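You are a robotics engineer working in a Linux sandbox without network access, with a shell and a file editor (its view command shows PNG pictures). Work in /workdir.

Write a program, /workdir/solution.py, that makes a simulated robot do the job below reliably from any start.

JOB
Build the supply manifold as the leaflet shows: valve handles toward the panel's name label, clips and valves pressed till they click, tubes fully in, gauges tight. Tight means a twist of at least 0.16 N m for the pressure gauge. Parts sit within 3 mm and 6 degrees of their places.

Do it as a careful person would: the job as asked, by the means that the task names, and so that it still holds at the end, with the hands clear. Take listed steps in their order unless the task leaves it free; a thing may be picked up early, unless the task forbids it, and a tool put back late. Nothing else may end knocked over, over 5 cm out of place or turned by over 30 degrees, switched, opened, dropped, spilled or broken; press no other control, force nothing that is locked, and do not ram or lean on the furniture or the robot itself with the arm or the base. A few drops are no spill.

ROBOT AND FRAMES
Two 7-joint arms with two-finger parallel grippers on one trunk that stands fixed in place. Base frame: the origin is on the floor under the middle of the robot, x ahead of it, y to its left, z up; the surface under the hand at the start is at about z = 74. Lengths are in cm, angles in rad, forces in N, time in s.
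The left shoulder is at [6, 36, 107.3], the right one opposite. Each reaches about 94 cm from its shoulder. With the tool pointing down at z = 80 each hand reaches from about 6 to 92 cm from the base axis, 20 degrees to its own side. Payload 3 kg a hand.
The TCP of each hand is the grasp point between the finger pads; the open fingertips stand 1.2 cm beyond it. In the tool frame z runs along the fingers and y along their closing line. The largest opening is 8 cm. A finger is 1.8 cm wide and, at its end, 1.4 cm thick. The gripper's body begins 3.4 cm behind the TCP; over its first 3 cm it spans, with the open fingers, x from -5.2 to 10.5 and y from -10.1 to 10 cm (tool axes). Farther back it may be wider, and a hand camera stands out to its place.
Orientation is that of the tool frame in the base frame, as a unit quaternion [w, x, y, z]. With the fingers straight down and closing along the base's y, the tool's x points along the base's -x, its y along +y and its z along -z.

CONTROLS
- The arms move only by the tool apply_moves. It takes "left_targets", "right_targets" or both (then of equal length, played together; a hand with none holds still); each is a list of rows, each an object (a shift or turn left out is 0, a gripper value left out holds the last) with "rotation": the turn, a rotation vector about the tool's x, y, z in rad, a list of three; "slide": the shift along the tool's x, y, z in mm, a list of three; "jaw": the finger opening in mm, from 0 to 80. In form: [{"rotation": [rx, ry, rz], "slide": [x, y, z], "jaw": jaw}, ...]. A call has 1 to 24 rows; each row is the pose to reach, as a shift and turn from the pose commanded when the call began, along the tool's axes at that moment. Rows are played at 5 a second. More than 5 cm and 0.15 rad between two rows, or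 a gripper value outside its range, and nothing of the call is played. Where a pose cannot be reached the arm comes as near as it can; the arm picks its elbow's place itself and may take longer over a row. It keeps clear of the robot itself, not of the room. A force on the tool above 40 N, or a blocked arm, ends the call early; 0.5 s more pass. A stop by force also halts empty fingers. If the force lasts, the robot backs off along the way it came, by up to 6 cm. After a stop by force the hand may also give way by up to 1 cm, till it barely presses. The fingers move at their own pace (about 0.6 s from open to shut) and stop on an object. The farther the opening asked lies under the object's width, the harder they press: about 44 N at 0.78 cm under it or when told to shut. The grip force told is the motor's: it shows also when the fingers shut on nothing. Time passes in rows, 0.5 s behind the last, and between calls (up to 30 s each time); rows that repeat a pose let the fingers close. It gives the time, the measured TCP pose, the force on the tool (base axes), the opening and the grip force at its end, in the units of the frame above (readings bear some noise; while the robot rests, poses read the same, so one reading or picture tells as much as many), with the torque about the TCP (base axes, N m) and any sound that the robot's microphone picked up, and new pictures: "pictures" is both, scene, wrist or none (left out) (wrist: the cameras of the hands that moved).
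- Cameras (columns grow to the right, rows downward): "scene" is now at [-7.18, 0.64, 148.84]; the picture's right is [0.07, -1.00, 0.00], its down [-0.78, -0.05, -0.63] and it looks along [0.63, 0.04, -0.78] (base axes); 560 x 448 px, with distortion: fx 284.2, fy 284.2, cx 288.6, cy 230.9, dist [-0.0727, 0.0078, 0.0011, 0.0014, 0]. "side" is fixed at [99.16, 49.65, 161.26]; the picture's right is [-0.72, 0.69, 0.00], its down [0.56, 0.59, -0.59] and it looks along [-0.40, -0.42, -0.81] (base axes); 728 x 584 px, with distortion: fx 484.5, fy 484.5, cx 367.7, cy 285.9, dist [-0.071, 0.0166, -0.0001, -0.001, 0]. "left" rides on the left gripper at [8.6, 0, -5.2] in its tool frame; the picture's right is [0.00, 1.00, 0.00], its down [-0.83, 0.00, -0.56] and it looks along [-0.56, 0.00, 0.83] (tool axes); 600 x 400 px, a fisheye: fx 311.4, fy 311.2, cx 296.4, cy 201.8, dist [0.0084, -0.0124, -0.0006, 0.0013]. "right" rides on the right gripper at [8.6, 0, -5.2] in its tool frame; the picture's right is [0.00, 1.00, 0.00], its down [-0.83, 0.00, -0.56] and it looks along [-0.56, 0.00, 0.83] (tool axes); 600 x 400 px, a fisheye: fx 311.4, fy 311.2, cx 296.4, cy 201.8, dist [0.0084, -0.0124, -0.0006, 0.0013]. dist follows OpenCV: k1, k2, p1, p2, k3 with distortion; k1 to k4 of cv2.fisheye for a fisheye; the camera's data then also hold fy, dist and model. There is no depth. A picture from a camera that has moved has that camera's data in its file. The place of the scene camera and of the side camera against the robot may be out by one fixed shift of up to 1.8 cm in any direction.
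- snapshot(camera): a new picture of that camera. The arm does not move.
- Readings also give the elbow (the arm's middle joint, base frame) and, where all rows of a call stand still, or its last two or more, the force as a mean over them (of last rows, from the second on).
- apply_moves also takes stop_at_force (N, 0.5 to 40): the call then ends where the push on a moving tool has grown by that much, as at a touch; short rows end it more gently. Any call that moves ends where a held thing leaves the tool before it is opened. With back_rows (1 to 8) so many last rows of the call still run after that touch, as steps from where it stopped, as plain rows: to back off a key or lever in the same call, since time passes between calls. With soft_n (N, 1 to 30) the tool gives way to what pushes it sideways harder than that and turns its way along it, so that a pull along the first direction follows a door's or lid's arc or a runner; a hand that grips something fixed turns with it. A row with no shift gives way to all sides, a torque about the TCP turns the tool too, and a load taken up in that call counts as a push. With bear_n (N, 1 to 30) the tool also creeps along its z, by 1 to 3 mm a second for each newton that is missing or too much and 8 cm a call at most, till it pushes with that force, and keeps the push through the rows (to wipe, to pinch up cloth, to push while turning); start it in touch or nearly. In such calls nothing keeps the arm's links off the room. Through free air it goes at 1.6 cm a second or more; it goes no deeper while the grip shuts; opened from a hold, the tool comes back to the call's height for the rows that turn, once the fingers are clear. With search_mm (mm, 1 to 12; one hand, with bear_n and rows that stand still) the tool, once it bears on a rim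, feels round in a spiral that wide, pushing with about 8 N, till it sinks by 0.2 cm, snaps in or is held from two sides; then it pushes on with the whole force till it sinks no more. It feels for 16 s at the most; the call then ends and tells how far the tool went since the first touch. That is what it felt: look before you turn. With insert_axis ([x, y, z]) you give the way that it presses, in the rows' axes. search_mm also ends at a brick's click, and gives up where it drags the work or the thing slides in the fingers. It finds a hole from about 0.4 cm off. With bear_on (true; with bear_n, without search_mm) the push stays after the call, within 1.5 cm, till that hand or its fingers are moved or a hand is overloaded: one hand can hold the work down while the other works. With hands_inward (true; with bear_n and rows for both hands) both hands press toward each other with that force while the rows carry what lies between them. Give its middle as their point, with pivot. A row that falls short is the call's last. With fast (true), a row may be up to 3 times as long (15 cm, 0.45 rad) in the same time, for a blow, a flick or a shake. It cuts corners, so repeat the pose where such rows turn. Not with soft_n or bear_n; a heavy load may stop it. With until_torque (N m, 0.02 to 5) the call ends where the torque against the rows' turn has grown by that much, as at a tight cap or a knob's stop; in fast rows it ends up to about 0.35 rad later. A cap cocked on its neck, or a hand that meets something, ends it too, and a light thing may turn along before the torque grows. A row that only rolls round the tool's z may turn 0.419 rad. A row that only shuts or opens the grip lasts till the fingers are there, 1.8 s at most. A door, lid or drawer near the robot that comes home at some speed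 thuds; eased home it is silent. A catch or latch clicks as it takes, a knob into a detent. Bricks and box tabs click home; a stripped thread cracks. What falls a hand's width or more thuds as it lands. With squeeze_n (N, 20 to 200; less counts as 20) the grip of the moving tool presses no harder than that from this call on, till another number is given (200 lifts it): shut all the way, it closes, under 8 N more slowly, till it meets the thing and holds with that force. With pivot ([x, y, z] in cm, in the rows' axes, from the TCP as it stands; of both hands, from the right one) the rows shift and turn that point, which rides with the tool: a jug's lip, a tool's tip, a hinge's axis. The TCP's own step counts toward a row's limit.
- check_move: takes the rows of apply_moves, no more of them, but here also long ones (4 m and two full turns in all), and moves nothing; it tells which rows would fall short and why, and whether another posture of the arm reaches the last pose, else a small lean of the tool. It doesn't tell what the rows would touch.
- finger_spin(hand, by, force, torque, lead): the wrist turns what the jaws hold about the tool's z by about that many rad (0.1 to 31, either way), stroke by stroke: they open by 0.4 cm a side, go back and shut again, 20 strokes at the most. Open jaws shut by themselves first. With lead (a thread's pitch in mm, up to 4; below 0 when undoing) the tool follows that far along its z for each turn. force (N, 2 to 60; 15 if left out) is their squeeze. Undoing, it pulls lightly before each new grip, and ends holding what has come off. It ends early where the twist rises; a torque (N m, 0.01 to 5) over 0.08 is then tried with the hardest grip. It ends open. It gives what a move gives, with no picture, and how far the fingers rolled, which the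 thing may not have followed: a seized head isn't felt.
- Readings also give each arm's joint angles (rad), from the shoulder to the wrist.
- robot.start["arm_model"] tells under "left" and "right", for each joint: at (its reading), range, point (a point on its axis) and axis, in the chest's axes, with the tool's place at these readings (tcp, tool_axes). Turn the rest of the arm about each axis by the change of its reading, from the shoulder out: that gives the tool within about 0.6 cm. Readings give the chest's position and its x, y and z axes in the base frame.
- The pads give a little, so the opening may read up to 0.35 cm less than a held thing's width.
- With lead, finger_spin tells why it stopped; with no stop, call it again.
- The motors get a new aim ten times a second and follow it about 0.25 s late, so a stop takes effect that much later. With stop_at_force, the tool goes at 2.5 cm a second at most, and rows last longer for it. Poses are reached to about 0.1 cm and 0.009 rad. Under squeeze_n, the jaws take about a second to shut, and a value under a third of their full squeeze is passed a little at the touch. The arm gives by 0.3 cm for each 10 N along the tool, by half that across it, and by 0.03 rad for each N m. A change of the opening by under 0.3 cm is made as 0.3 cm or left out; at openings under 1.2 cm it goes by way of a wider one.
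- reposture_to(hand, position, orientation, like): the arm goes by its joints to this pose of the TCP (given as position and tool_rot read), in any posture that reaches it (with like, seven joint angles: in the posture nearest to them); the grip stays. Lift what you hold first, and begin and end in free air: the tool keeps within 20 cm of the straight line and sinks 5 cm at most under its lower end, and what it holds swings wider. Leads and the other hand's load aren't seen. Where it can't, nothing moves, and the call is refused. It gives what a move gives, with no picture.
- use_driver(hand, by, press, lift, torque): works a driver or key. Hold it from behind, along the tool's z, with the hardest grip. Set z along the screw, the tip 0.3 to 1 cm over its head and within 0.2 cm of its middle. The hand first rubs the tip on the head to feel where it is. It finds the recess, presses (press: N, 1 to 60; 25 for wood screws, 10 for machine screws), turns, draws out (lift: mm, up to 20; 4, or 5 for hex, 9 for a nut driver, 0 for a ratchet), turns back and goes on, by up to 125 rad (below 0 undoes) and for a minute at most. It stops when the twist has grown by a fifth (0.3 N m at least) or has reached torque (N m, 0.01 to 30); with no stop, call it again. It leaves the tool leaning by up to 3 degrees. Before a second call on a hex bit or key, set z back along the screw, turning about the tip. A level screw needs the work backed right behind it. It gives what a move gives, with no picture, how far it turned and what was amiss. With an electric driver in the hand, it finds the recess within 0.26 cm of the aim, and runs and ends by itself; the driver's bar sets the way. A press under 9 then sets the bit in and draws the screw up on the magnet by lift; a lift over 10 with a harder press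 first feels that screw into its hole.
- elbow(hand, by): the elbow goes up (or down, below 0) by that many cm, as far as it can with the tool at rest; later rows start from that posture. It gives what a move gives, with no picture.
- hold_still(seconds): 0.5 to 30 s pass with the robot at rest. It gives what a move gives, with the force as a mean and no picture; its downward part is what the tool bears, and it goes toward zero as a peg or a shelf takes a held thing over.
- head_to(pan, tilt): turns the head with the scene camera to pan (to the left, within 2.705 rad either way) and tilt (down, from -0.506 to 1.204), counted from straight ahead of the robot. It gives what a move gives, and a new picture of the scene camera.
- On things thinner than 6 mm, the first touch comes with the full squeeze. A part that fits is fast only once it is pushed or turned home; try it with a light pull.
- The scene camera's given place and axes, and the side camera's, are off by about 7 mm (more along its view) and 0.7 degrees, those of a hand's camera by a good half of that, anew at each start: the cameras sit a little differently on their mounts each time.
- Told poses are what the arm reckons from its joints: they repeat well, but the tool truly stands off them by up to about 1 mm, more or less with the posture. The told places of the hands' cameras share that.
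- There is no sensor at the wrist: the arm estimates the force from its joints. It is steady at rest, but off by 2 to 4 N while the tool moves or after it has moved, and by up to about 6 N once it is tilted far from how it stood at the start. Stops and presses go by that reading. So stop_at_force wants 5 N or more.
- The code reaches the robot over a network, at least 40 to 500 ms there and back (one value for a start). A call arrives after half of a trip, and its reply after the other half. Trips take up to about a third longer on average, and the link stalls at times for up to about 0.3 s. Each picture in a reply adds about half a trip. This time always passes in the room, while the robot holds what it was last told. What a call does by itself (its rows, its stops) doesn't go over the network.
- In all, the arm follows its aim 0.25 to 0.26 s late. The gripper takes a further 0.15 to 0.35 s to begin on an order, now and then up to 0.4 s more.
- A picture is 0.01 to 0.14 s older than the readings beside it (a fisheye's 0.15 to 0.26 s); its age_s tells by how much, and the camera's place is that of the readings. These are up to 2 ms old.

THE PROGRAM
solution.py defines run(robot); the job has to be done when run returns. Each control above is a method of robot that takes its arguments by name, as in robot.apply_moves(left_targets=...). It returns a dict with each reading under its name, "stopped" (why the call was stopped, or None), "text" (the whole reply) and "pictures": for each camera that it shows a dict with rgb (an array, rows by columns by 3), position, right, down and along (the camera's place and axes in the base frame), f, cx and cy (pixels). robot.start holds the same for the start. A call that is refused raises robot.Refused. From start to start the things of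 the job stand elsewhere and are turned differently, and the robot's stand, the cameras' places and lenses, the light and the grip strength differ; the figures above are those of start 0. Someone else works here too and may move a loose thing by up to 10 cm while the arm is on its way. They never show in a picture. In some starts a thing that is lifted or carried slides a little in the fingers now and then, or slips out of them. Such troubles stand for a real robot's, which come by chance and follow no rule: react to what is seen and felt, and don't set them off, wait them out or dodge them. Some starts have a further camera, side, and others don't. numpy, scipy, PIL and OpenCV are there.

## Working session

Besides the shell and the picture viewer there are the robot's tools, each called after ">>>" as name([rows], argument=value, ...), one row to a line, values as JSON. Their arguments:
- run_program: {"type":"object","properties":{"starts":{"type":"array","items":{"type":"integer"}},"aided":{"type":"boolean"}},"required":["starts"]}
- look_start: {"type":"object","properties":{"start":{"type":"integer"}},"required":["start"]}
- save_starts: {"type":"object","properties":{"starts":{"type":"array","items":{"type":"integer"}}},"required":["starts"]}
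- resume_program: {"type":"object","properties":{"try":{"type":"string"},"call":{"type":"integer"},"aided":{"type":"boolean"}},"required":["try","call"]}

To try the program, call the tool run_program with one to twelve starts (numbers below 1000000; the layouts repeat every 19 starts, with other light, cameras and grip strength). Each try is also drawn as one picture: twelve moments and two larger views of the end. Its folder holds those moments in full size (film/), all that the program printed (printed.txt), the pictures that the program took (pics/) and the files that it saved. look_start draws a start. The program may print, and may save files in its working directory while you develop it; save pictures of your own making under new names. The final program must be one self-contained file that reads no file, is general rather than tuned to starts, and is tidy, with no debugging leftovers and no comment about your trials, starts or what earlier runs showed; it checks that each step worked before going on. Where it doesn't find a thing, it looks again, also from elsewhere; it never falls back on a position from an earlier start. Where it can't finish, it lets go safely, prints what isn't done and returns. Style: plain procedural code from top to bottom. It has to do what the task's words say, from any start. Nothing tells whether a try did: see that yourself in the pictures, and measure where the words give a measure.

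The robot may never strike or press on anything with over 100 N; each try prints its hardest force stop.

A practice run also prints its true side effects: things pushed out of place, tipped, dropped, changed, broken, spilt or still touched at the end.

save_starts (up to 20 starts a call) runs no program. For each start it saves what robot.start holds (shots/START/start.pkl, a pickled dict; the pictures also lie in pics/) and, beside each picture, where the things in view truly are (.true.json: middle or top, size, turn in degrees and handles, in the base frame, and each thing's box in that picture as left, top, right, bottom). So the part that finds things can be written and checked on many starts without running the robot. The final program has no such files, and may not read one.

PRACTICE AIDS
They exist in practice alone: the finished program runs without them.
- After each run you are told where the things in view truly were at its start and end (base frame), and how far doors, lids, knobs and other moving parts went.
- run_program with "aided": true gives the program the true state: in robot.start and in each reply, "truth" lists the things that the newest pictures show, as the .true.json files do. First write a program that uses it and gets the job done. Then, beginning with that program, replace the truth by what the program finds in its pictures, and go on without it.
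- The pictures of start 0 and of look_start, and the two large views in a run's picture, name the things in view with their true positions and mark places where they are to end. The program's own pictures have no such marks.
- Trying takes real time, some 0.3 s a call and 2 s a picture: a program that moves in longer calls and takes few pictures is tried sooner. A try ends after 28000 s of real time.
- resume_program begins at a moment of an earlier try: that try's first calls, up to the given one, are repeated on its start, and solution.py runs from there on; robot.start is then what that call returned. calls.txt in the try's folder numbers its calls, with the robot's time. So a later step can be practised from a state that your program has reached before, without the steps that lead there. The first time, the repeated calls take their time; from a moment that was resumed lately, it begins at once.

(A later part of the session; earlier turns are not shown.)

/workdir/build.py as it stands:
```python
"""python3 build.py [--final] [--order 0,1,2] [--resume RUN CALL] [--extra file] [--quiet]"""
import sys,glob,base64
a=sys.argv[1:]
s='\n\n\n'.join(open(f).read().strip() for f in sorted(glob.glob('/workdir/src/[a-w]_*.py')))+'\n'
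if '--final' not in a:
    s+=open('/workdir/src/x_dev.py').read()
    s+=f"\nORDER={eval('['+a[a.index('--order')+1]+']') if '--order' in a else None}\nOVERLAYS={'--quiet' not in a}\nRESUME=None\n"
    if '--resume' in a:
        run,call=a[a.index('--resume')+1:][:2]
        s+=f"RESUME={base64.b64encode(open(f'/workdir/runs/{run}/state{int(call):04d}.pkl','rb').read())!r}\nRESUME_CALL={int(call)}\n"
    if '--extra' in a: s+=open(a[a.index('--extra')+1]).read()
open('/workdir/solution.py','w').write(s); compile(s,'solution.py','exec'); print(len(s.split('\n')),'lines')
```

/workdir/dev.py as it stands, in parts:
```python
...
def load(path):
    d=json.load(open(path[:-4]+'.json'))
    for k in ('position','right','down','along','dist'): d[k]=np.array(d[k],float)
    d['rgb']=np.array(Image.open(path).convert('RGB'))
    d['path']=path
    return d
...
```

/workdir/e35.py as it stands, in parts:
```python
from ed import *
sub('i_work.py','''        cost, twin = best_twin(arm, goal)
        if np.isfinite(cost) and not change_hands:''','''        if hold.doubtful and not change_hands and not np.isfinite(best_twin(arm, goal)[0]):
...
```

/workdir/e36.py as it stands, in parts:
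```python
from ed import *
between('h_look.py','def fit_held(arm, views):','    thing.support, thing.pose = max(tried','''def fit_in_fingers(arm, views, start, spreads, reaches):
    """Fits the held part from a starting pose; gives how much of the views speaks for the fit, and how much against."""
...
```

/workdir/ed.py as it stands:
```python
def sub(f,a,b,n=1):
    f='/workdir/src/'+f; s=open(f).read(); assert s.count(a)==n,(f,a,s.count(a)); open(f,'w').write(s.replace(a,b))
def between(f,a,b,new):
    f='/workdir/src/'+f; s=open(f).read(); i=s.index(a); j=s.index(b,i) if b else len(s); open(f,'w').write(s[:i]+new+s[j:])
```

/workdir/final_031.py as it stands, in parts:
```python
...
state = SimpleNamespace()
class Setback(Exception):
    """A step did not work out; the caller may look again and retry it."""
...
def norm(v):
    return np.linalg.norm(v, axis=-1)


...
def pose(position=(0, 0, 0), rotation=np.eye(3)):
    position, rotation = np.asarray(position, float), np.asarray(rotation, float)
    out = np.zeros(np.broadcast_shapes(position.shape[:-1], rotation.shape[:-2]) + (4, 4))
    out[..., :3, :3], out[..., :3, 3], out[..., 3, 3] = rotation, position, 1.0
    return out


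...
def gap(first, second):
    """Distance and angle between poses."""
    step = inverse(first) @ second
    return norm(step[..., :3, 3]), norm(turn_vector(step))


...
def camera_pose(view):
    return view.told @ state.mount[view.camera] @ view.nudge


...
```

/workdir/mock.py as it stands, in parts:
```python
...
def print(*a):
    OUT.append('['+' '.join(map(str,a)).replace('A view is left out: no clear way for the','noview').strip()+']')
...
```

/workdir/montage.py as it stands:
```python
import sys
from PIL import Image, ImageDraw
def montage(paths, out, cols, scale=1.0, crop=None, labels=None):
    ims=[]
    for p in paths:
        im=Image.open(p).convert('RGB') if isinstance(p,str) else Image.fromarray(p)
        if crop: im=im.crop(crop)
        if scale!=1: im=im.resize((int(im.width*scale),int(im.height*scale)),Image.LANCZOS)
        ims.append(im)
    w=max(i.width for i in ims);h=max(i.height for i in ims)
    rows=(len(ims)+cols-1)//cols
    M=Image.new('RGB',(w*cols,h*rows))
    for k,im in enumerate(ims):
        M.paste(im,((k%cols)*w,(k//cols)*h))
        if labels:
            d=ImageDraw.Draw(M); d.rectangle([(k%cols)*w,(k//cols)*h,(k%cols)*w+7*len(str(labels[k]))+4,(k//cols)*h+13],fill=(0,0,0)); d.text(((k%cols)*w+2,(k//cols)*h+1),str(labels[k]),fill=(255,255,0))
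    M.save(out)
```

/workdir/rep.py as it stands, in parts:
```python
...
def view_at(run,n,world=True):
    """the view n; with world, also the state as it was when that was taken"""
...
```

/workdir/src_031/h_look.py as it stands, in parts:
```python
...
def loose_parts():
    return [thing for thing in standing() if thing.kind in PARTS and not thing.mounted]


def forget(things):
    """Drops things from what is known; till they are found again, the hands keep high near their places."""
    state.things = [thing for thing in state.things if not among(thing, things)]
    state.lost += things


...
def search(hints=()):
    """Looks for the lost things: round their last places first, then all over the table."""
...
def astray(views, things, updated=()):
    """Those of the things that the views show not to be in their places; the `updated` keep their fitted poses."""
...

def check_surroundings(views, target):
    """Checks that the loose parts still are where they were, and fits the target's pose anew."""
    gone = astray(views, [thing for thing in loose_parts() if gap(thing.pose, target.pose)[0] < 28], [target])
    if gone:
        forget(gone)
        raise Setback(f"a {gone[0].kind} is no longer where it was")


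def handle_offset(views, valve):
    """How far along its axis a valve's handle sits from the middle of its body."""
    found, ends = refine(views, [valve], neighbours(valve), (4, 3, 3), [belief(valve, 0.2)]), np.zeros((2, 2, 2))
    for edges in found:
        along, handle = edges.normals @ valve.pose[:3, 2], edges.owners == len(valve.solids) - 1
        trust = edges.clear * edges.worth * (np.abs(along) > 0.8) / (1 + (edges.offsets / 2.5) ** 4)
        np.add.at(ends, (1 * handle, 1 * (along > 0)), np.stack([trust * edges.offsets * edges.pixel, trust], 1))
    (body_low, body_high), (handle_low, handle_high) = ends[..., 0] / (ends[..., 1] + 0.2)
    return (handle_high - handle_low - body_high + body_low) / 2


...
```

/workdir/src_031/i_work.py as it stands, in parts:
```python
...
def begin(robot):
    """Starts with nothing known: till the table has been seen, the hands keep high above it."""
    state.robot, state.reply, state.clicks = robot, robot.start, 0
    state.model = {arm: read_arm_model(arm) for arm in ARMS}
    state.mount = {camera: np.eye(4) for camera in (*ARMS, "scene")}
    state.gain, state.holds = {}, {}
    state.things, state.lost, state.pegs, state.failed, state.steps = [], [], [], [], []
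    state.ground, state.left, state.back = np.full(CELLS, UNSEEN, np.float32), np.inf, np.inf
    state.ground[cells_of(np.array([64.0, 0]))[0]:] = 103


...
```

View /workdir/v/a.png

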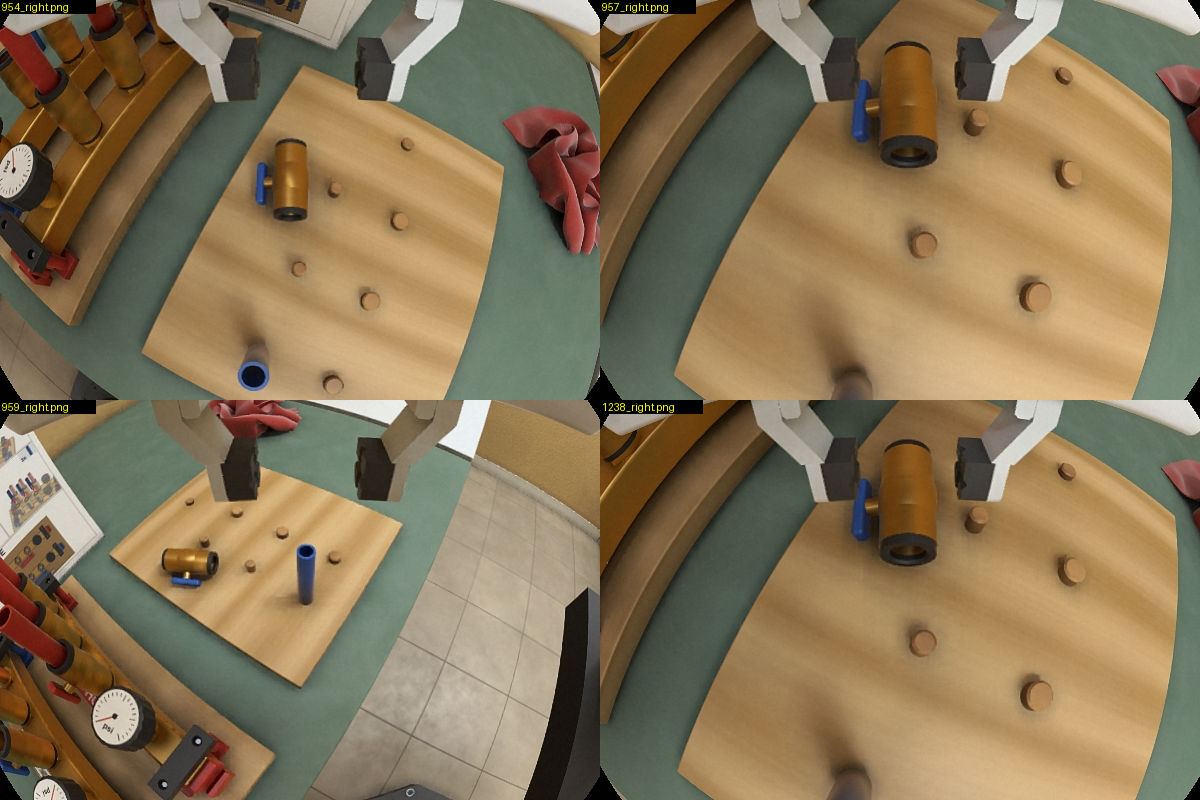

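```bash
cd /workdir && cat > ends.py <<'EOF'
"""python3 ends.py RUN: the manifold in the inspection's pictures of each start"""
import sys,glob,os,json,numpy as np
from montage import *
ims=[];labels=[]
for d in sorted(glob.glob(f'runs/{sys.argv[1]}_start*')):
    fs=sorted([f for f in glob.glob(d+'/pics/*.png') if 'left' in f or 'right' in f],key=lambda f:int(os.path.basename(f).split('_')[0]))
    f=fs[-int(sys.argv[2])]
    ims.append(np.array(Image.open(f).convert('RGB'))[::-1,::-1][50:350,120:480].copy()); labels.append(d[-3:])
montage(ims,'v/a.png',4,1.1,labels=labels)
EOF
python3 ends.py 031 3
```

```text
(no output)
```

View /workdir/v/a.png

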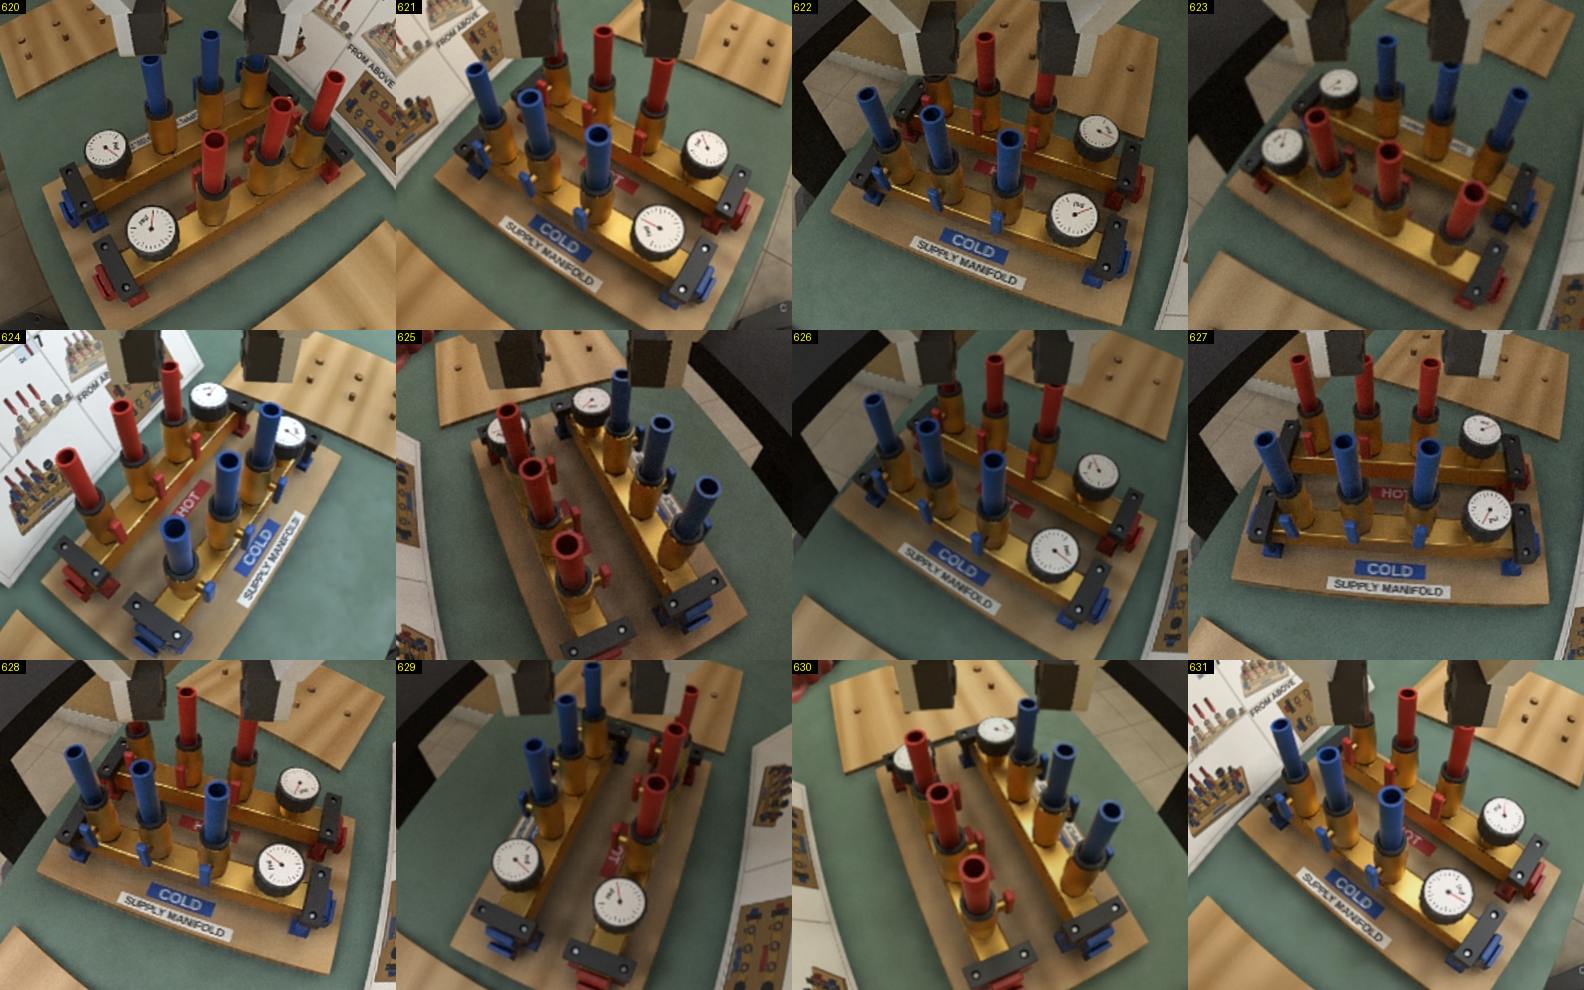

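```bash
cd /workdir && export OMP_NUM_THREADS=1 OPENBLAS_NUM_THREADS=1
cat > e37.py <<'EOF'
from ed import *
between('h_look.py','def check_surroundings(views, target):','def handle_offset','''def check_surroundings(views, target):
    """Checks that the loose parts still are where they were, and fits the target's pose anew.

    A part that was twice missed from one spot, and twice found in its place after all, is just hard to see from there.
    """
    near = [thing for thing in loose_parts() if gap(thing.pose, target.pose)[0] < 28]
    gone = []
    for thing in astray(views, near, [target]):
        sight = np.append(camera_pose(views[-1])[:3, 3], thing.pose[:3, 3])
        if sum(norm(sight - earlier) < 2 for earlier in state.misses) < 2:
            state.misses.append(sight)
            gone.append(thing)
    if gone:
        forget(gone)
        raise Setback(f"a {gone[0].kind} is no longer where it was")


''')
sub('i_work.py',"state.things, state.lost, state.pegs, state.failed, state.steps = [], [], [], [], []","state.things, state.lost, state.pegs, state.failed, state.misses, state.steps = [], [], [], [], [], []")
EOF
python3 e37.py; awk 'length>120' src/[a-w]_*.py
cat > searches.py <<'EOF'
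"""python3 searches.py RUNDIR: where a final run searched (5+ views of one spot), with the pictures before"""
import sys,glob,json,os,numpy as np
d='/workdir/runs/'+sys.argv[1]
ns=sorted({int(os.path.basename(f).split('_')[0]) for f in glob.glob(d+'/pics/*.json')})[1:]
L=[l.split() for l in open(d+'/calls.txt')]
k=0;P=[]
for l in L:
    if l[3] in('snapshot','head_to'):
        n=ns[k];k+=1
        f=glob.glob(d+f'/pics/{n:03d}_*.json')[0]; j=json.load(open(f)); r,dn,al,p=(np.array(j[q]) for q in('right','down','along','position'))
        x=-0.83*dn-0.56*al; z=-0.56*dn+0.83*al; t=p-8.6*x+5.2*z; a=p+al*(76-p[2])/al[2]
        P.append((int(l[0]),float(l[1]),n,f.split('_')[-1][0],t,a,np.linalg.norm(a-p)))
i=34
while i<len(P)-3:
    if all(np.linalg.norm(P[i+m][5]-P[i][5])<1.2 and 28.5<P[i+m][6]<35.5 for m in range(3)):
        print('search at',np.round(P[i][5][:2]),f'call {P[i][0]} t={P[i][1]} pic {P[i][2]} | before:',' '.join(f"c{q[0]} p{q[2]}{q[3]}{np.round(q[4]).astype(int).tolist()}" for q in P[i-2:i]))
        a=P[i][5]
        while i<len(P) and np.linalg.norm(P[i][5]-a)<1.2: i+=1
    else: i+=1
EOF
for s in 622 623 627 630; do echo $s; python3 searches.py 031_start$s; done
```

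```text
622
search at [70. 12.] call 375 t=894.3 pic 420 | before: c367 p412l[69, 11, 91] c369 p414l[69, 11, 81]
623
search at [55. 19.] call 404 t=1000.3 pic 452 | before: c393 p440l[38, 35, 80] c398 p445l[39, 33, 81]
search at [53. 26.] call 435 t=1071.1 pic 484 | before: c425 p474l[64, 5, 80] c430 p479l[65, 6, 80]
search at [ 46. -42.] call 735 t=1718.8 pic 793 | before: c728 p786r[48, -40, 91] c730 p788r[48, -40, 81]
627
search at [ 51. -33.] call 746 t=1631.0 pic 802 | before: c737 p793r[53, -33, 91] c739 p795r[53, -33, 81]
search at [ 51. -33.] call 778 t=1694.2 pic 835 | before: c771 p828r[53, -33, 91] c773 p830r[54, -33, 81]
search at [62. 13.] call 944 t=2012.2 pic 1004 | before: c931 p991l[50, 32, 83] c936 p996l[49, 32, 83]
630
search at [ 50. -37.] call 197 t=383.0 pic 230 | before: c188 p220r[65, -17, 80] c193 p226r[66, -18, 81]
search at [61. 36.] call 340 t=864.8 pic 385 | before: c330 p374l[61, 40, 84] c335 p379l[60, 40, 84]
search at [64. 35.] call 443 t=1098.7 pic 492 | before: c436 p485l[62, 36, 91] c438 p487l[62, 35, 81]
search at [64. 35.] call 472 t=1162.6 pic 522 | before: c464 p514l[62, 36, 91] c466 p516l[62, 36, 81]
search at [49. 30.] call 617 t=1476.9 pic 672 | before: c607 p661l[48, 30, 91] c609 p663l[48, 29, 81]
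```

```bash
cd /workdir && python3 - <<'EOF'
import glob,os,numpy as np
from montage import *
items=[('622',414),('622',420),('623',788),('623',793),('627',795),('627',802),('627',830),('627',835),('630',487),('630',492),('630',516),('630',522)]
fs=[glob.glob(f'runs/031_start{s}/pics/{n:03d}_*.png')[0] for s,n in items]
montage([np.array(Image.open(f).convert('RGB'))[::-1,::-1][:330,100:500].copy() for f in fs],'v/a.png',4,1.0,labels=[f'{s}/{n}' for s,n in items])
EOF
for a in "622 369 375" "623 730 735" "627 739 746" "627 773 778" "630 438 443" "630 466 472"; do set -- $a; awk -v a=$2 -v b=$3 '$1>=a&&$1<=b{printf "%s:%s:%s ",$1,$2,substr($4,1,5)}' runs/031_start$1/calls.txt; echo; done
```

```text
369:884.4:snaps 370:887.0:apply 371:888.7:apply 372:890.8:apply 373:892.6:apply 374:894.1:repos 375:894.3:snaps 
730:1707.7:snaps 731:1710.5:apply 732:1712.2:apply 733:1714.3:apply 734:1718.6:apply 735:1718.8:snaps 
739:1613.5:snaps 740:1616.4:apply 741:1618.1:apply 742:1620.1:apply 743:1624.7:apply 744:1629.1:apply 745:1630.9:repos 746:1631.0:snaps 
773:1684.4:snaps 774:1687.1:apply 775:1688.8:apply 776:1690.8:apply 777:1694.0:apply 778:1694.2:snaps 
438:1088.2:snaps 439:1090.9:apply 440:1092.7:apply 441:1094.8:apply 442:1098.5:apply 443:1098.7:snaps 
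466:1145.8:snaps 467:1148.5:apply 468:1150.2:apply 469:1152.4:apply 470:1157.4:apply 471:1162.3:apply 472:1162.6:snaps 
```

View /workdir/v/a.png

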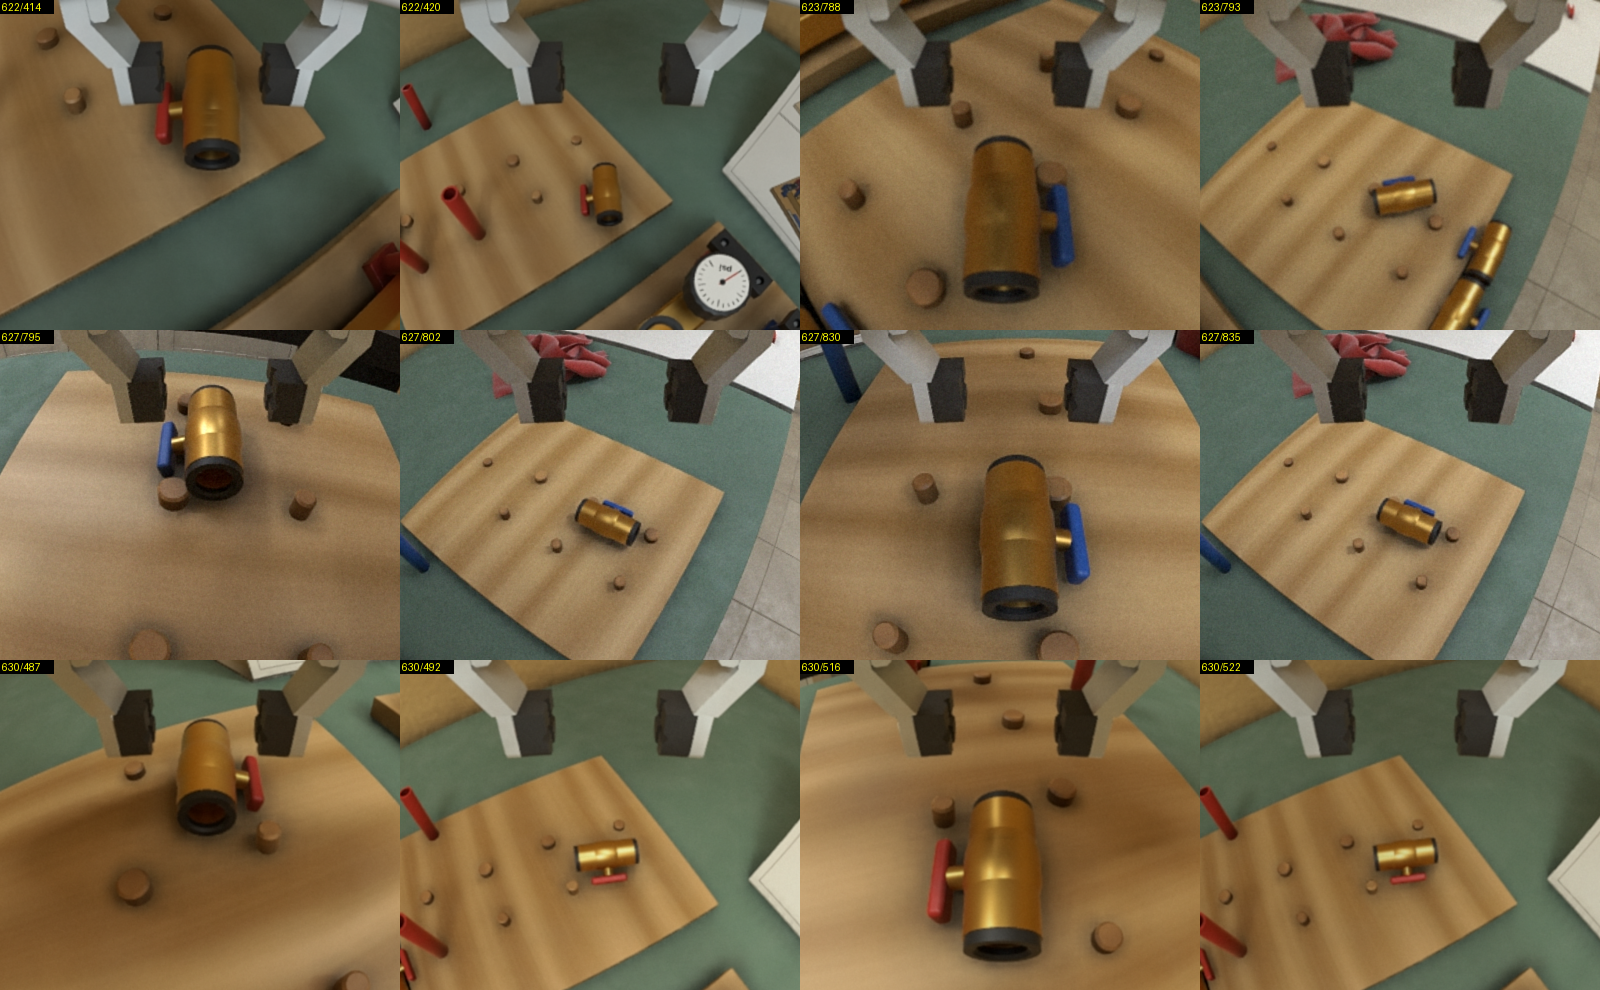

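```bash
cd /workdir && grep -n '"valve"' -A8 src/c_shapes.py | head -30; grep -n "MARGINS" src/*.py | head -4; python3 - <<'EOF'
import glob,re
for f in sorted(glob.glob('runs/0[23]*_start*/log.txt')):
    if f[5:8] not in ('021','022','027','030'): continue
    L=open(f).read().split('\n')
    for i,l in enumerate(L):
        if l.startswith('!! pick') and 'force on the tool' in l:
            p=[x for x in L[:i] if x.startswith('plan_step')][-1]
            a=[x for x in L[:i] if 'changed by as much' in x and x.startswith('  #')][-1]
            print(f[5:17],re.sub(r'^plan_step: \S+ | way.*','',p),'|',re.search(r'\d+r \[.*?\]',a)[0],re.search(r'p=.*?\] F=.*?\] M=.*?\]',a)[0],re.search(r'row \d+',a)[0])
EOF
```

```text
76:          "clip": clip_shape, "gauge": gauge_shape, "valve": valve_shape, "tube": tube_shape}
77-
78:PARTS = ("header", "tube", "gauge", "valve", "clip")
79-ROUND = turn(Z, np.arange(24) * math.pi / 12)
80:SYMMETRIES = {"header": ROUND[:1], "clip": ROUND[::12], "gauge": ROUND, "valve": ROUND[:1], "tube": ROUND}
81-
82-# These parts look alike either way up, but are made to go on one way only.
83:REVERSIBLE, FLIP = ("clip", "valve", "tube"), turn(Y, math.pi)
84-
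85-
86-def either_way_up(kind):
87-    return np.array([np.eye(4), FLIP][:1 + (kind in REVERSIBLE)])
88-
89-
90-PALM = np.array([box((0, 0, -4.9), (4.4, 20.6, 3.0)), box((0, 0, -9.0), (6.0, 20.8, 5.2)),
91-                 box((-4.0, 0, -6.5), (2.5, 3.4, 4.0)), box((9.3, 0, -6.4), (2.6, 2.6, 2.6), turned=turn(Y, -0.6)),
src/d_move.py:4:MARGINS, WIDE, NARROW, WALL = (0.1, 0.3, 0.6, 1.0, 2.0), 2.0, 1.0, 200
src/d_move.py:29:    return [cv2.dilate(heights, disc(margin / CELL)) for margin in MARGINS]
src/d_move.py:40:        for margin, heights in zip(MARGINS, maps):
src/g_grasp.py:74:        fingers = np.interp(finger_room(maps, there, openings[alive]), (0, *MARGINS), FINGER_COSTS)
021_start408 cost 9.8 valve at [ 61.47 -42.97  76.12] r[ 63.7 -70.8  58.9] right w5.92 grasp [ 0.7 -0.   0. ] r[-69.3 -69.3  69.3] lean 4 | 9r [ 0.1  0.7 39.6] p=[61.59, -42.88, 77.25] F=[1.0, -2.3, 2.5] M=[0.21, 0.07, -0.01] row 9
022_start414 cost 7.8 valve at [ 45.76 -41.9   76.16] r[ 48.5 -77.1  20.7] right w2.60 grasp [ 0.68  0.18 -2.8 ] r[ 11.8 -89.4  11.8] lean 4 | 9r [-0.   0.7 39.9] p=[47.87, -39.85, 77.15] F=[0.5, -1.7, 1.3] M=[0.23, -0.12, 0.08] row 9
027_start514 cost 4.0 clip at [67.94 -7.34 80.33] r[-6.2 -2.6 -1.3] right w5.80 grasp [-0.   0.   0.8] r[180.   0.   0.] lean 7 | 10r [ 0.8 -0.8 40.5] p=[67.45, -6.66, 81.74] F=[-2.6, 3.4, -0.3] M=[-0.06, -0.27, 0.08] row 10
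027_start519 cost 11.6 valve at [34.52 45.08 75.37] r[-52.8 -86.6 -78.7] left w5.92 grasp [0.21 0.21 0.  ] r[ 84.9 -35.2 -35.2] lean 25 | 12r [-0.3 -0.  39.6] p=[34.83, 45.15, 75.67] F=[2.0, -0.1, 0.9] M=[-0.03, 0.07, 0.33] row 12
027_start521 cost 8.5 valve at [ 40.32 -40.61  75.41] r[ 76.4 -66.9  73.5] right w2.60 grasp [ 0.7  0.  -2.8] r[-127.3   -0.   127.3] lean 2 | 10r [ 0.8  0.4 40.7] p=[40.05, -37.9, 76.24] F=[-0.7, 0.9, -1.5] M=[-0.14, -0.16, -0.02] row 10
027_start523 cost 6.9 valve at [ 51.15 -35.9   76.31] r[ 52.6 -78.   48.1] right w2.60 grasp [ 0.7  0.  -2.8] r[ -0. -90.  -0.] lean 3 | 10r [-0.7 -0.2 40.2] p=[52.44, -33.39, 77.0] F=[0.0, 1.2, 2.0] M=[-0.01, -0.06, 0.03] row 10
030_start617 cost 2.8 clip at [74.86  7.28 75.  ] r[-22.8 -24.  -89.9] left w5.80 grasp [0.54 0.   0.34] r[-178.5   -0.    23.5] lean 15 | 13r [-0.8 -0.8 40.1] p=[74.91, 7.04, 75.9] F=[-0.1, 0.2, 0.2] M=[-0.15, 0.06, -0.19] row 13
030_start617 cost 9.9 valve at [ 61.51 -42.96  76.21] r[ 64.2 -70.5  58.6] right w5.92 grasp [ 0.7 -0.   0. ] r[-69.3 -69.3  69.3] lean 5 | 10r [-0.   0.3 40.3] p=[61.68, -42.92, 77.29] F=[-0.1, 0.5, 3.0] M=[0.0, -0.07, 0.0] row 10
030_start618 cost 3.1 clip at [ 45.12 -34.05  75.71] r[  0.8  -0.  145.9] right w1.80 grasp [-0.  0.  1.] r[127.3 127.3   0. ] lean 1 | 10r [ 0.3 -0.3 41.5] p=[45.03, -34.22, 76.96] F=[-0.8, -0.2, 0.8] M=[0.3, -0.29, 0.35] row 10
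```

```bash
cd /workdir && grep -n "^def glide" -A26 src/d_move.py; grep -n "^def play" -A22 src/d_move.py;  grep -n "^def failure" -A16 src/d_move.py; grep -n "^def valve_shape" -A10 src/c_shapes.py; grep -n -B3 -A1 '^!! pick.*force on the tool' runs/030_start617/log.txt runs/022_start414/log.txt runs/027_start523/log.txt | cut -c1-420
```

```text
149:def glide(arm, corners, pace=2.0, jaw=None, **options):
150-    """Moves through the given poses and checks that the tool got there."""
151-    path = paced(np.concatenate([tool_pose(arm)[None], np.reshape(corners, (-1, 4, 4))]), pace)
152-    for leg in np.array_split(path, math.ceil(len(path) / 20)):
153-        reply = play(arm, np.concatenate([leg, leg[-1:]]), jaw, **options)
154-        if not reply["stopped"] and norm(force(arm)) < 14 and 0.2 < gap(tool_pose(arm), leg[-1])[0] < 2:
155-            reply = play(arm, [leg[-1]] * 2, jaw, **options)
156-        distance, angle = gap(tool_pose(arm), leg[-1])
157-        if reply["stopped"] or distance > 0.6 or angle > 0.04:
158-            reason = reply["stopped"] or "it fell short"
159-            raise failure(arm, path[-1], f"the {arm} hand did not get to its aim ({reason})")
160-
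161-
162-def set_jaws(arm, width, **options):
163-    play(arm, [tool_pose(arm)] * 5, width, **options)
164-
165-
166-def carried_points(arm):
167-    """Points on a hand and on its load, which may swing in the fingers, the more so the longer its lever."""
168-    points = [PALM_POINTS[::3], surface(finger_shape(opening(arm)), 1.0)]
169-    if arm in state.holds:
170-        hold = state.holds[arm]
171-        sway = 0.1 + 0.012 * WEIGHT[hold.thing.kind] * norm(hold.grasp[:3, 3])
172-        points += list(place(turn(Y, sway * np.array([0, 1, -1])) @ inverse(hold.grasp), hold.thing.points[::3]))
173-    return np.concatenate(points)
174-
175-
122:def play(arm, path, jaw=None, **options):
123-    return command("apply_moves", **{f"{arm}_targets": rows_for(arm, np.asarray(path), jaw)}, **options)
124-
125-
126-def paced(corners, pace):
127-    """Poses through the corners, at most `pace` cm apart and with a like limit on their turn."""
128-    distances, angles = gap(corners[:-1], corners[1:])
129-    marks = np.concatenate([[0], np.cumsum(np.maximum(distances / pace, angles / min(0.125, pace * 0.05)) + 1e-6)])
130-    path = []
131-    for mark in np.linspace(0, marks[-1], 1 + math.ceil(marks[-1]))[1:]:
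132-        leg = min(np.searchsorted(marks, mark) - 1, len(corners) - 2)
133-        path.append(blend(corners[leg], corners[leg + 1], [(mark - marks[leg]) / (marks[leg + 1] - marks[leg])])[0])
134-    return np.array(path)
135-
136-
137-def failure(arm, where, message):
138-    """The setback of a hand at a pose; such poses are shunned from now on."""
139-    state.failed.append((arm, where))
140-    return Setback(message)
141-
142-
143-def ill_luck(arm, tools):
144-    """The cost of the failures that a hand has met with near each pose."""
137:def failure(arm, where, message):
138-    """The setback of a hand at a pose; such poses are shunned from now on."""
139-    state.failed.append((arm, where))
140-    return Setback(message)
141-
142-
143-def ill_luck(arm, tools):
144-    """The cost of the failures that a hand has met with near each pose."""
145-    return sum(2.5 * (norm(tools[:, :2, 3] - where[:2, 3]) < 5) * (gap(where, tools)[1] < 0.5)
146-               for which, where in state.failed if which == arm)
147-
148-
149-def glide(arm, corners, pace=2.0, jaw=None, **options):
150-    """Moves through the given poses and checks that the tool got there."""
151-    path = paced(np.concatenate([tool_pose(arm)[None], np.reshape(corners, (-1, 4, 4))]), pace)
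152-    for leg in np.array_split(path, math.ceil(len(path) / 20)):
153-        reply = play(arm, np.concatenate([leg, leg[-1:]]), jaw, **options)
64:def valve_shape(colour):
65-    return [rod((0, 0, 0), 1.3, 5.2, "brass"), rod((0, 0, 0), 1.38, 1.8, "brass"),
66-            rod((0, 0, 2.78), 1.25, 0.36, "black"), rod((0, 0, -2.78), 1.25, 0.36, "black"),
67-            rod((0, -1.7, 0), 0.38, 0.8, "brass", turn(X, math.pi / 2)),
68-            box((0, -2.35, 0), (0.85, 0.6, 3.25), colour)]
69-
70-
71-def tube_shape(colour):
72-    return [rod((0, 0, 0), 0.79, 7.5, colour)]
73-
74-
runs/030_start617/log.txt-218-  #138 272.3 apply l 13r [-0.8 -0.8 40.1] 0.14 j-1 {'stop_at_force': 9} -> p=[74.91, 7.04, 75.9] F=[-0.1, 0.2, 0.2] M=[-0.15, 0.06, -0.19] o=6.7 g=0.0 q=[0.26, 1.07, 0.11, 1.24, 0.35, 0.87, 1.69] ap=10 | stopped in row 13 (left hand): the force on the tool changed by as much as was asked; the commanded pose now lies on the row's line, as far along as the tool got
runs/030_start617/log.txt-219-  #139 274.1 apply l 5r [0. 0. 0.] 0.0 j67.0  -> p=[74.93, 7.07, 75.91] F=[0.16, -0.02, 0.31] M=[-0.16, 0.05, -0.21] o=6.7 g=0.1 q=[0.26, 1.07, 0.11, 1.23, 0.35, 0.87, 1.69] ap=10 | 
runs/030_start617/log.txt-220-  #140 276.3 apply l 7r [  0.   0. -50.] 0.0 j-1  -> p=[75.44, 8.81, 80.57] F=[0.2, -0.7, -2.9] M=[-0.16, -0.01, -0.32] o=6.7 g=0.0 q=[0.23, 0.97, 0.1, 1.28, 0.35, 0.92, 1.68] ap=12 | 
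runs/030_start617/log.txt:221:!! pick: the left hand did not get to its aim (stopped in row 13 (left hand): the force on the tool changed by as much as was asked; the commanded pose now lies on the row's line, as far along as the tool got)
runs/030_start617/log.txt-222-!! advance: the left hand did not get to its aim (stopped in row 13 (left hand): the force on the tool changed by as much as was asked; the commanded pose now lies on the row's line, as far along as the tool got)
--
runs/030_start617/log.txt-1291-  #823 1804.7 apply r 10r [-0.   0.3 40.3] 0.01 j-1 {'stop_at_force': 9} -> p=[61.68, -42.92, 77.29] F=[-0.1, 0.5, 3.0] M=[0.0, -0.07, 0.0] o=6.85 g=0.0 q=[0.02, 0.58, -0.13, 2.12, 0.19, 0.49, -0.09] ap=11 | stopped in row 10 (right hand): the force on the tool changed by as much as was asked; the commanded pose now lies on the row's line, as far along as the tool got
runs/030_start617/log.txt-1292-  #824 1806.5 apply r 5r [0. 0. 0.] 0.0 j68.0  -> p=[61.68, -42.93, 77.29] F=[-0.29, 0.41, 3.0] M=[-0.01, -0.08, -0.01] o=6.85 g=0.1 q=[0.02, 0.58, -0.13, 2.12, 0.19, 0.49, -0.09] ap=11 | 
runs/030_start617/log.txt-1293-  #825 1808.7 apply r 7r [  0.   0. -50.] 0.0 j-1  -> p=[61.86, -43.05, 82.3] F=[-0.4, -0.7, 1.0] M=[0.06, -0.11, -0.13] o=6.85 g=0.1 q=[0.04, 0.47, -0.16, 2.14, 0.16, 0.58, -0.07] ap=11 | 
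runs/030_start617/log.txt:1294:!! pick: the right hand did not get to its aim (stopped in row 10 (right hand): the force on the tool changed by as much as was asked; the commanded pose now lies on the row's line, as far along as the tool got)
runs/030_start617/log.txt-1295-!! advance: the right hand did not get to its aim (stopped in row 10 (right hand): the force on the tool changed by as much as was asked; the commanded pose now lies on the row's line, as far along as the tool got)
--
runs/022_start414/log.txt-1002-  #626 1274.4 apply r 9r [-0.   0.7 39.9] 0.03 j-1 {'stop_at_force': 9} -> p=[47.87, -39.85, 77.15] F=[0.5, -1.7, 1.3] M=[0.23, -0.12, 0.08] o=3.48 g=0.0 q=[-0.13, 0.35, 0.03, 2.57, 0.1, 0.3, -0.98] ap=47 | stopped in row 9 (right hand): the force on the tool changed by as much as was asked; the commanded pose now lies on the row's line, as far along as the tool got
runs/022_start414/log.txt-1003-  #627 1276.0 apply r 5r [0. 0. 0.] 0.0 j35.0  -> p=[47.88, -39.85, 77.15] F=[0.21, -1.59, 1.19] M=[0.23, -0.1, 0.06] o=3.48 g=0.1 q=[-0.13, 0.35, 0.04, 2.57, 0.1, 0.3, -0.99] ap=47 | 
runs/022_start414/log.txt-1004-  #628 1277.9 apply r 7r [  0.   0. -50.] 0.0 j-1  -> p=[48.23, -40.08, 82.17] F=[0.3, -0.1, 2.0] M=[-0.03, 0.03, -0.17] o=3.48 g=0.0 q=[-0.13, 0.2, 0.03, 2.59, 0.09, 0.44, -0.97] ap=47 | 
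runs/022_start414/log.txt:1005:!! pick: the right hand did not get to its aim (stopped in row 9 (right hand): the force on the tool changed by as much as was asked; the commanded pose now lies on the row's line, as far along as the tool got)
runs/022_start414/log.txt-1006-!! advance: the right hand did not get to its aim (stopped in row 9 (right hand): the force on the tool changed by as much as was asked; the commanded pose now lies on the row's line, as far along as the tool got)
--
runs/027_start523/log.txt-1237-  #767 1555.7 apply r 10r [-0.7 -0.2 40.2] 0.06 j-1 {'stop_at_force': 9} -> p=[52.44, -33.39, 77.0] F=[0.0, 1.2, 2.0] M=[-0.01, -0.06, 0.03] o=3.47 g=0.1 q=[0.01, 0.42, 0.03, 2.45, -0.07, 0.32, -1.02] ap=47 | stopped in row 10 (right hand): the force on the tool changed by as much as was asked; the commanded pose now lies on the row's line, as far along as the tool got
runs/027_start523/log.txt-1238-  #768 1557.3 apply r 5r [0. 0. 0.] 0.0 j35.0  -> p=[52.44, -33.39, 77.01] F=[0.0, 1.04, 2.03] M=[0.0, -0.06, 0.03] o=3.47 g=0.0 q=[0.01, 0.42, 0.03, 2.45, -0.07, 0.32, -1.02] ap=47 | 
runs/027_start523/log.txt-1239-  #769 1559.3 apply r 7r [  0.  -0. -50.] 0.0 j-1  -> p=[52.59, -33.41, 82.02] F=[1.3, -0.5, -0.1] M=[0.21, 0.19, -0.11] o=3.47 g=0.0 q=[-0.0, 0.28, 0.05, 2.48, -0.05, 0.43, -1.04] ap=47 | 
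runs/027_start523/log.txt:1240:!! pick: the right hand did not get to its aim (stopped in row 10 (right hand): the force on the tool changed by as much as was asked; the commanded pose now lies on the row's line, as far along as the tool got)
runs/027_start523/log.txt-1241-!! advance: the right hand did not get to its aim (stopped in row 10 (right hand): the force on the tool changed by as much as was asked; the commanded pose now lies on the row's line, as far along as the tool got)
```

```bash
cd /workdir && python3 - <<'EOF'
import glob,re,numpy as np
for f in sorted(glob.glob('runs/0[23]*_start*/log.txt')):
    L=open(f).read().split('\n')
    for i,l in enumerate(L):
        if l.startswith('  #') and 'changed by as much' in l and "{'stop_at_force': 9}" in l:
            arm=l.split()[3]; prev=[x for x in L[:i] if x.startswith('  #') and ' look ' not in x and x.split()[3]==arm]
            if not prev: continue
            P=lambda x:np.array(eval(re.search(r'p=(\[.*?\])',x)[1]))
            m=re.search(r'(\d+)r \[(.*?)\]',l); want=np.linalg.norm([float(v) for v in m[2].split()])/10
            print(f[5:17],l.split()[0],m[1],re.search(r'row \d+',l)[0],'short by %.2f'%(want-np.linalg.norm(P(l)-P(prev[-1]))),re.search(r'F=\[.*?\]',l)[0],'q6',eval(re.search(r'q=(\[.*?\])',l)[1])[5],[x for x in L[i:i+6] if x.startswith('!!')][0][:14])
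EOF
```

```text
020_start388 #226 10 row 9 short by 1.07 F=[0.5, -1.8, 2.3] q6 0.96 !! line_up: th
021_start408 #238 11 row 8 short by 0.81 F=[0.7, -1.3, 0.1] q6 0.83 !! line_up: th
021_start408 #948 9 row 9 short by 0.32 F=[1.0, -2.3, 2.5] q6 0.48 !! pick: the r
022_start414 #626 9 row 9 short by 0.27 F=[0.5, -1.7, 1.3] q6 0.3 !! pick: the r
022_start447 #598 2 row 2 short by -0.16 F=[-1.9, 0.8, 3.9] q6 0.82 !! line_up: th
027_start514 #510 10 row 10 short by 0.58 F=[-2.6, 3.4, -0.3] q6 0.71 !! pick: the r
027_start519 #453 12 row 12 short by 0.15 F=[2.0, -0.1, 0.9] q6 0.63 !! pick: the l
027_start521 #836 10 row 10 short by 0.04 F=[-0.7, 0.9, -1.5] q6 0.07 !! pick: the r
027_start523 #767 10 row 10 short by 0.07 F=[0.0, 1.2, 2.0] q6 0.32 !! pick: the r
027_start529 #762 2 row 2 short by 0.41 F=[0.2, 0.7, -1.9] q6 0.88 !! line_up: th
027_start531 #1058 6 row 6 short by 0.72 F=[-3.8, -0.5, 4.1] q6 0.76 !! line_up: th
030_start608 #861 6 row 5 short by 1.21 F=[2.5, -1.6, 0.5] q6 0.87 !! line_up: th
030_start617 #138 13 row 13 short by 0.33 F=[-0.1, 0.2, 0.2] q6 0.87 !! pick: the l
030_start617 #823 10 row 10 short by 0.34 F=[-0.1, 0.5, 3.0] q6 0.49 !! pick: the r
030_start618 #235 10 row 10 short by 0.35 F=[-0.8, -0.2, 0.8] q6 0.16 !! pick: the r
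```

```bash
cd /workdir && export OMP_NUM_THREADS=1 OPENBLAS_NUM_THREADS=1 && python3 build.py --final && cp solution.py final_032.py && rm -rf src_032 && cp -r src src_032 && sed -n 1,48p solution.py; grep -n "#" solution.py | grep -v "^[0-9]*:# ---" | cut -c1-160; python3 - <<'EOF'
import ast,collections
t=ast.parse(open('/workdir/solution.py').read())
uses=collections.Counter(n.id for n in ast.walk(t) if isinstance(n,ast.Name) and isinstance(n.ctx,ast.Load))
defs=[n.name for n in t.body if isinstance(n,(ast.FunctionDef,ast.ClassDef))]
glob=[n.id for a in t.body if isinstance(a,ast.Assign) for x in a.targets for n in ast.walk(x) if isinstance(n,ast.Name)]
imps=[(x.asname or x.name) for a in t.body if isinstance(a,(ast.Import,ast.ImportFrom)) for x in a.names]
print('unused',[d for d in defs+glob+imps if not uses[d]], 'dups',[d for d,c in collections.Counter(defs+glob).items() if c>1])
for f in t.body:
    if isinstance(f,ast.FunctionDef):
        st={n.id for n in ast.walk(f) if isinstance(n,ast.Name) and isinstance(n.ctx,ast.Store)}|{a.arg for a in f.args.args}
        ld={n.id for n in ast.walk(f) if isinstance(n,ast.Name) and isinstance(n.ctx,ast.Load)}
        if st-ld-{'_'}: print(f.name,st-ld-{'_'})
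EOF
cat > t53.py <<'EOF'
from rep import *
import lib
v=view_at('030_start608',79); state.misses=[]; state.holds={}
t=[x for x in loose_parts() if x.kind=='tube'][0]; all_=list(state.things)
lib.astray=lambda views,things,upd=():[t]
for i in range(4):
    state.things=list(all_)
    try: check_surroundings([v],t); print('passed')
    except Setback as e: print(e)
EOF
python3 t53.py
```

```text
2683 lines
"""Builds the supply manifold with two arms and their hand cameras.

The hands' cameras survey the table, and models of the parts are fitted to the pictures' edges. The leaflet's steps
are then taken one by one: a part is picked up, passed to the other hand where that turns it upright, lined up over
its seat by sight, pressed home or spun tight, and looked at again. A step that fails is retried after a new look.

Lengths are in cm and angles in rad. A pose is a 4 x 4 matrix; most helpers also take stacks of them.
"""
import contextlib
import functools
import itertools
import math
from types import SimpleNamespace

import cv2
import numpy as np
from scipy import ndimage, sparse
from scipy.linalg import block_diag
from scipy.sparse.csgraph import dijkstra
from scipy.spatial.distance import cdist
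from scipy.spatial.transform import Rotation

ARMS = ("left", "right")
OTHER = {"left": "right", "right": "left"}
SIDE = {"left": 1.0, "right": -1.0}
X, Y, Z = np.eye(3)

state = SimpleNamespace()


class Setback(Exception):
    """A step did not work out; the caller may look again and retry it."""


def among(thing, things):
    return any(thing is other for other in things)


# ---------------------------------------------------------------- poses

def norm(v):
    return np.linalg.norm(v, axis=-1)


def unit(v):
    v = np.asarray(v, float)
    return v / np.maximum(norm(v), 1e-12)[..., None]

173:# The joints that may move while the elbow stays up.
286:# These parts look alike either way up, but are made to go on one way only.
451:# Balls that cover an arm: the joint that each hangs on, its radius, and its offsets along the joints' axes.
932:    # White looks like wood in the shade, so its border with black is looked for from the black side.
1068:# The shares of a thing's borders that the pictures must show for it to count as found.
2099:        # Nothing speaks of a slide, even if the part's borders do not show against what is behind it.
2318:# How high over its seat a part first meets it, and how high it may be stopped once it has found the way in.
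2324:# Shifts across the tool at which a tube is tried; more lie along its x, which the hand's camera sees as depth.
unused ['run'] dups []
board_shape {'colour'}
leaflet_shape {'colour'}
clip_shape {'colour'}
gauge_shape {'colour'}
a tube is no longer where it was
a tube is no longer where it was
passed
passed
```

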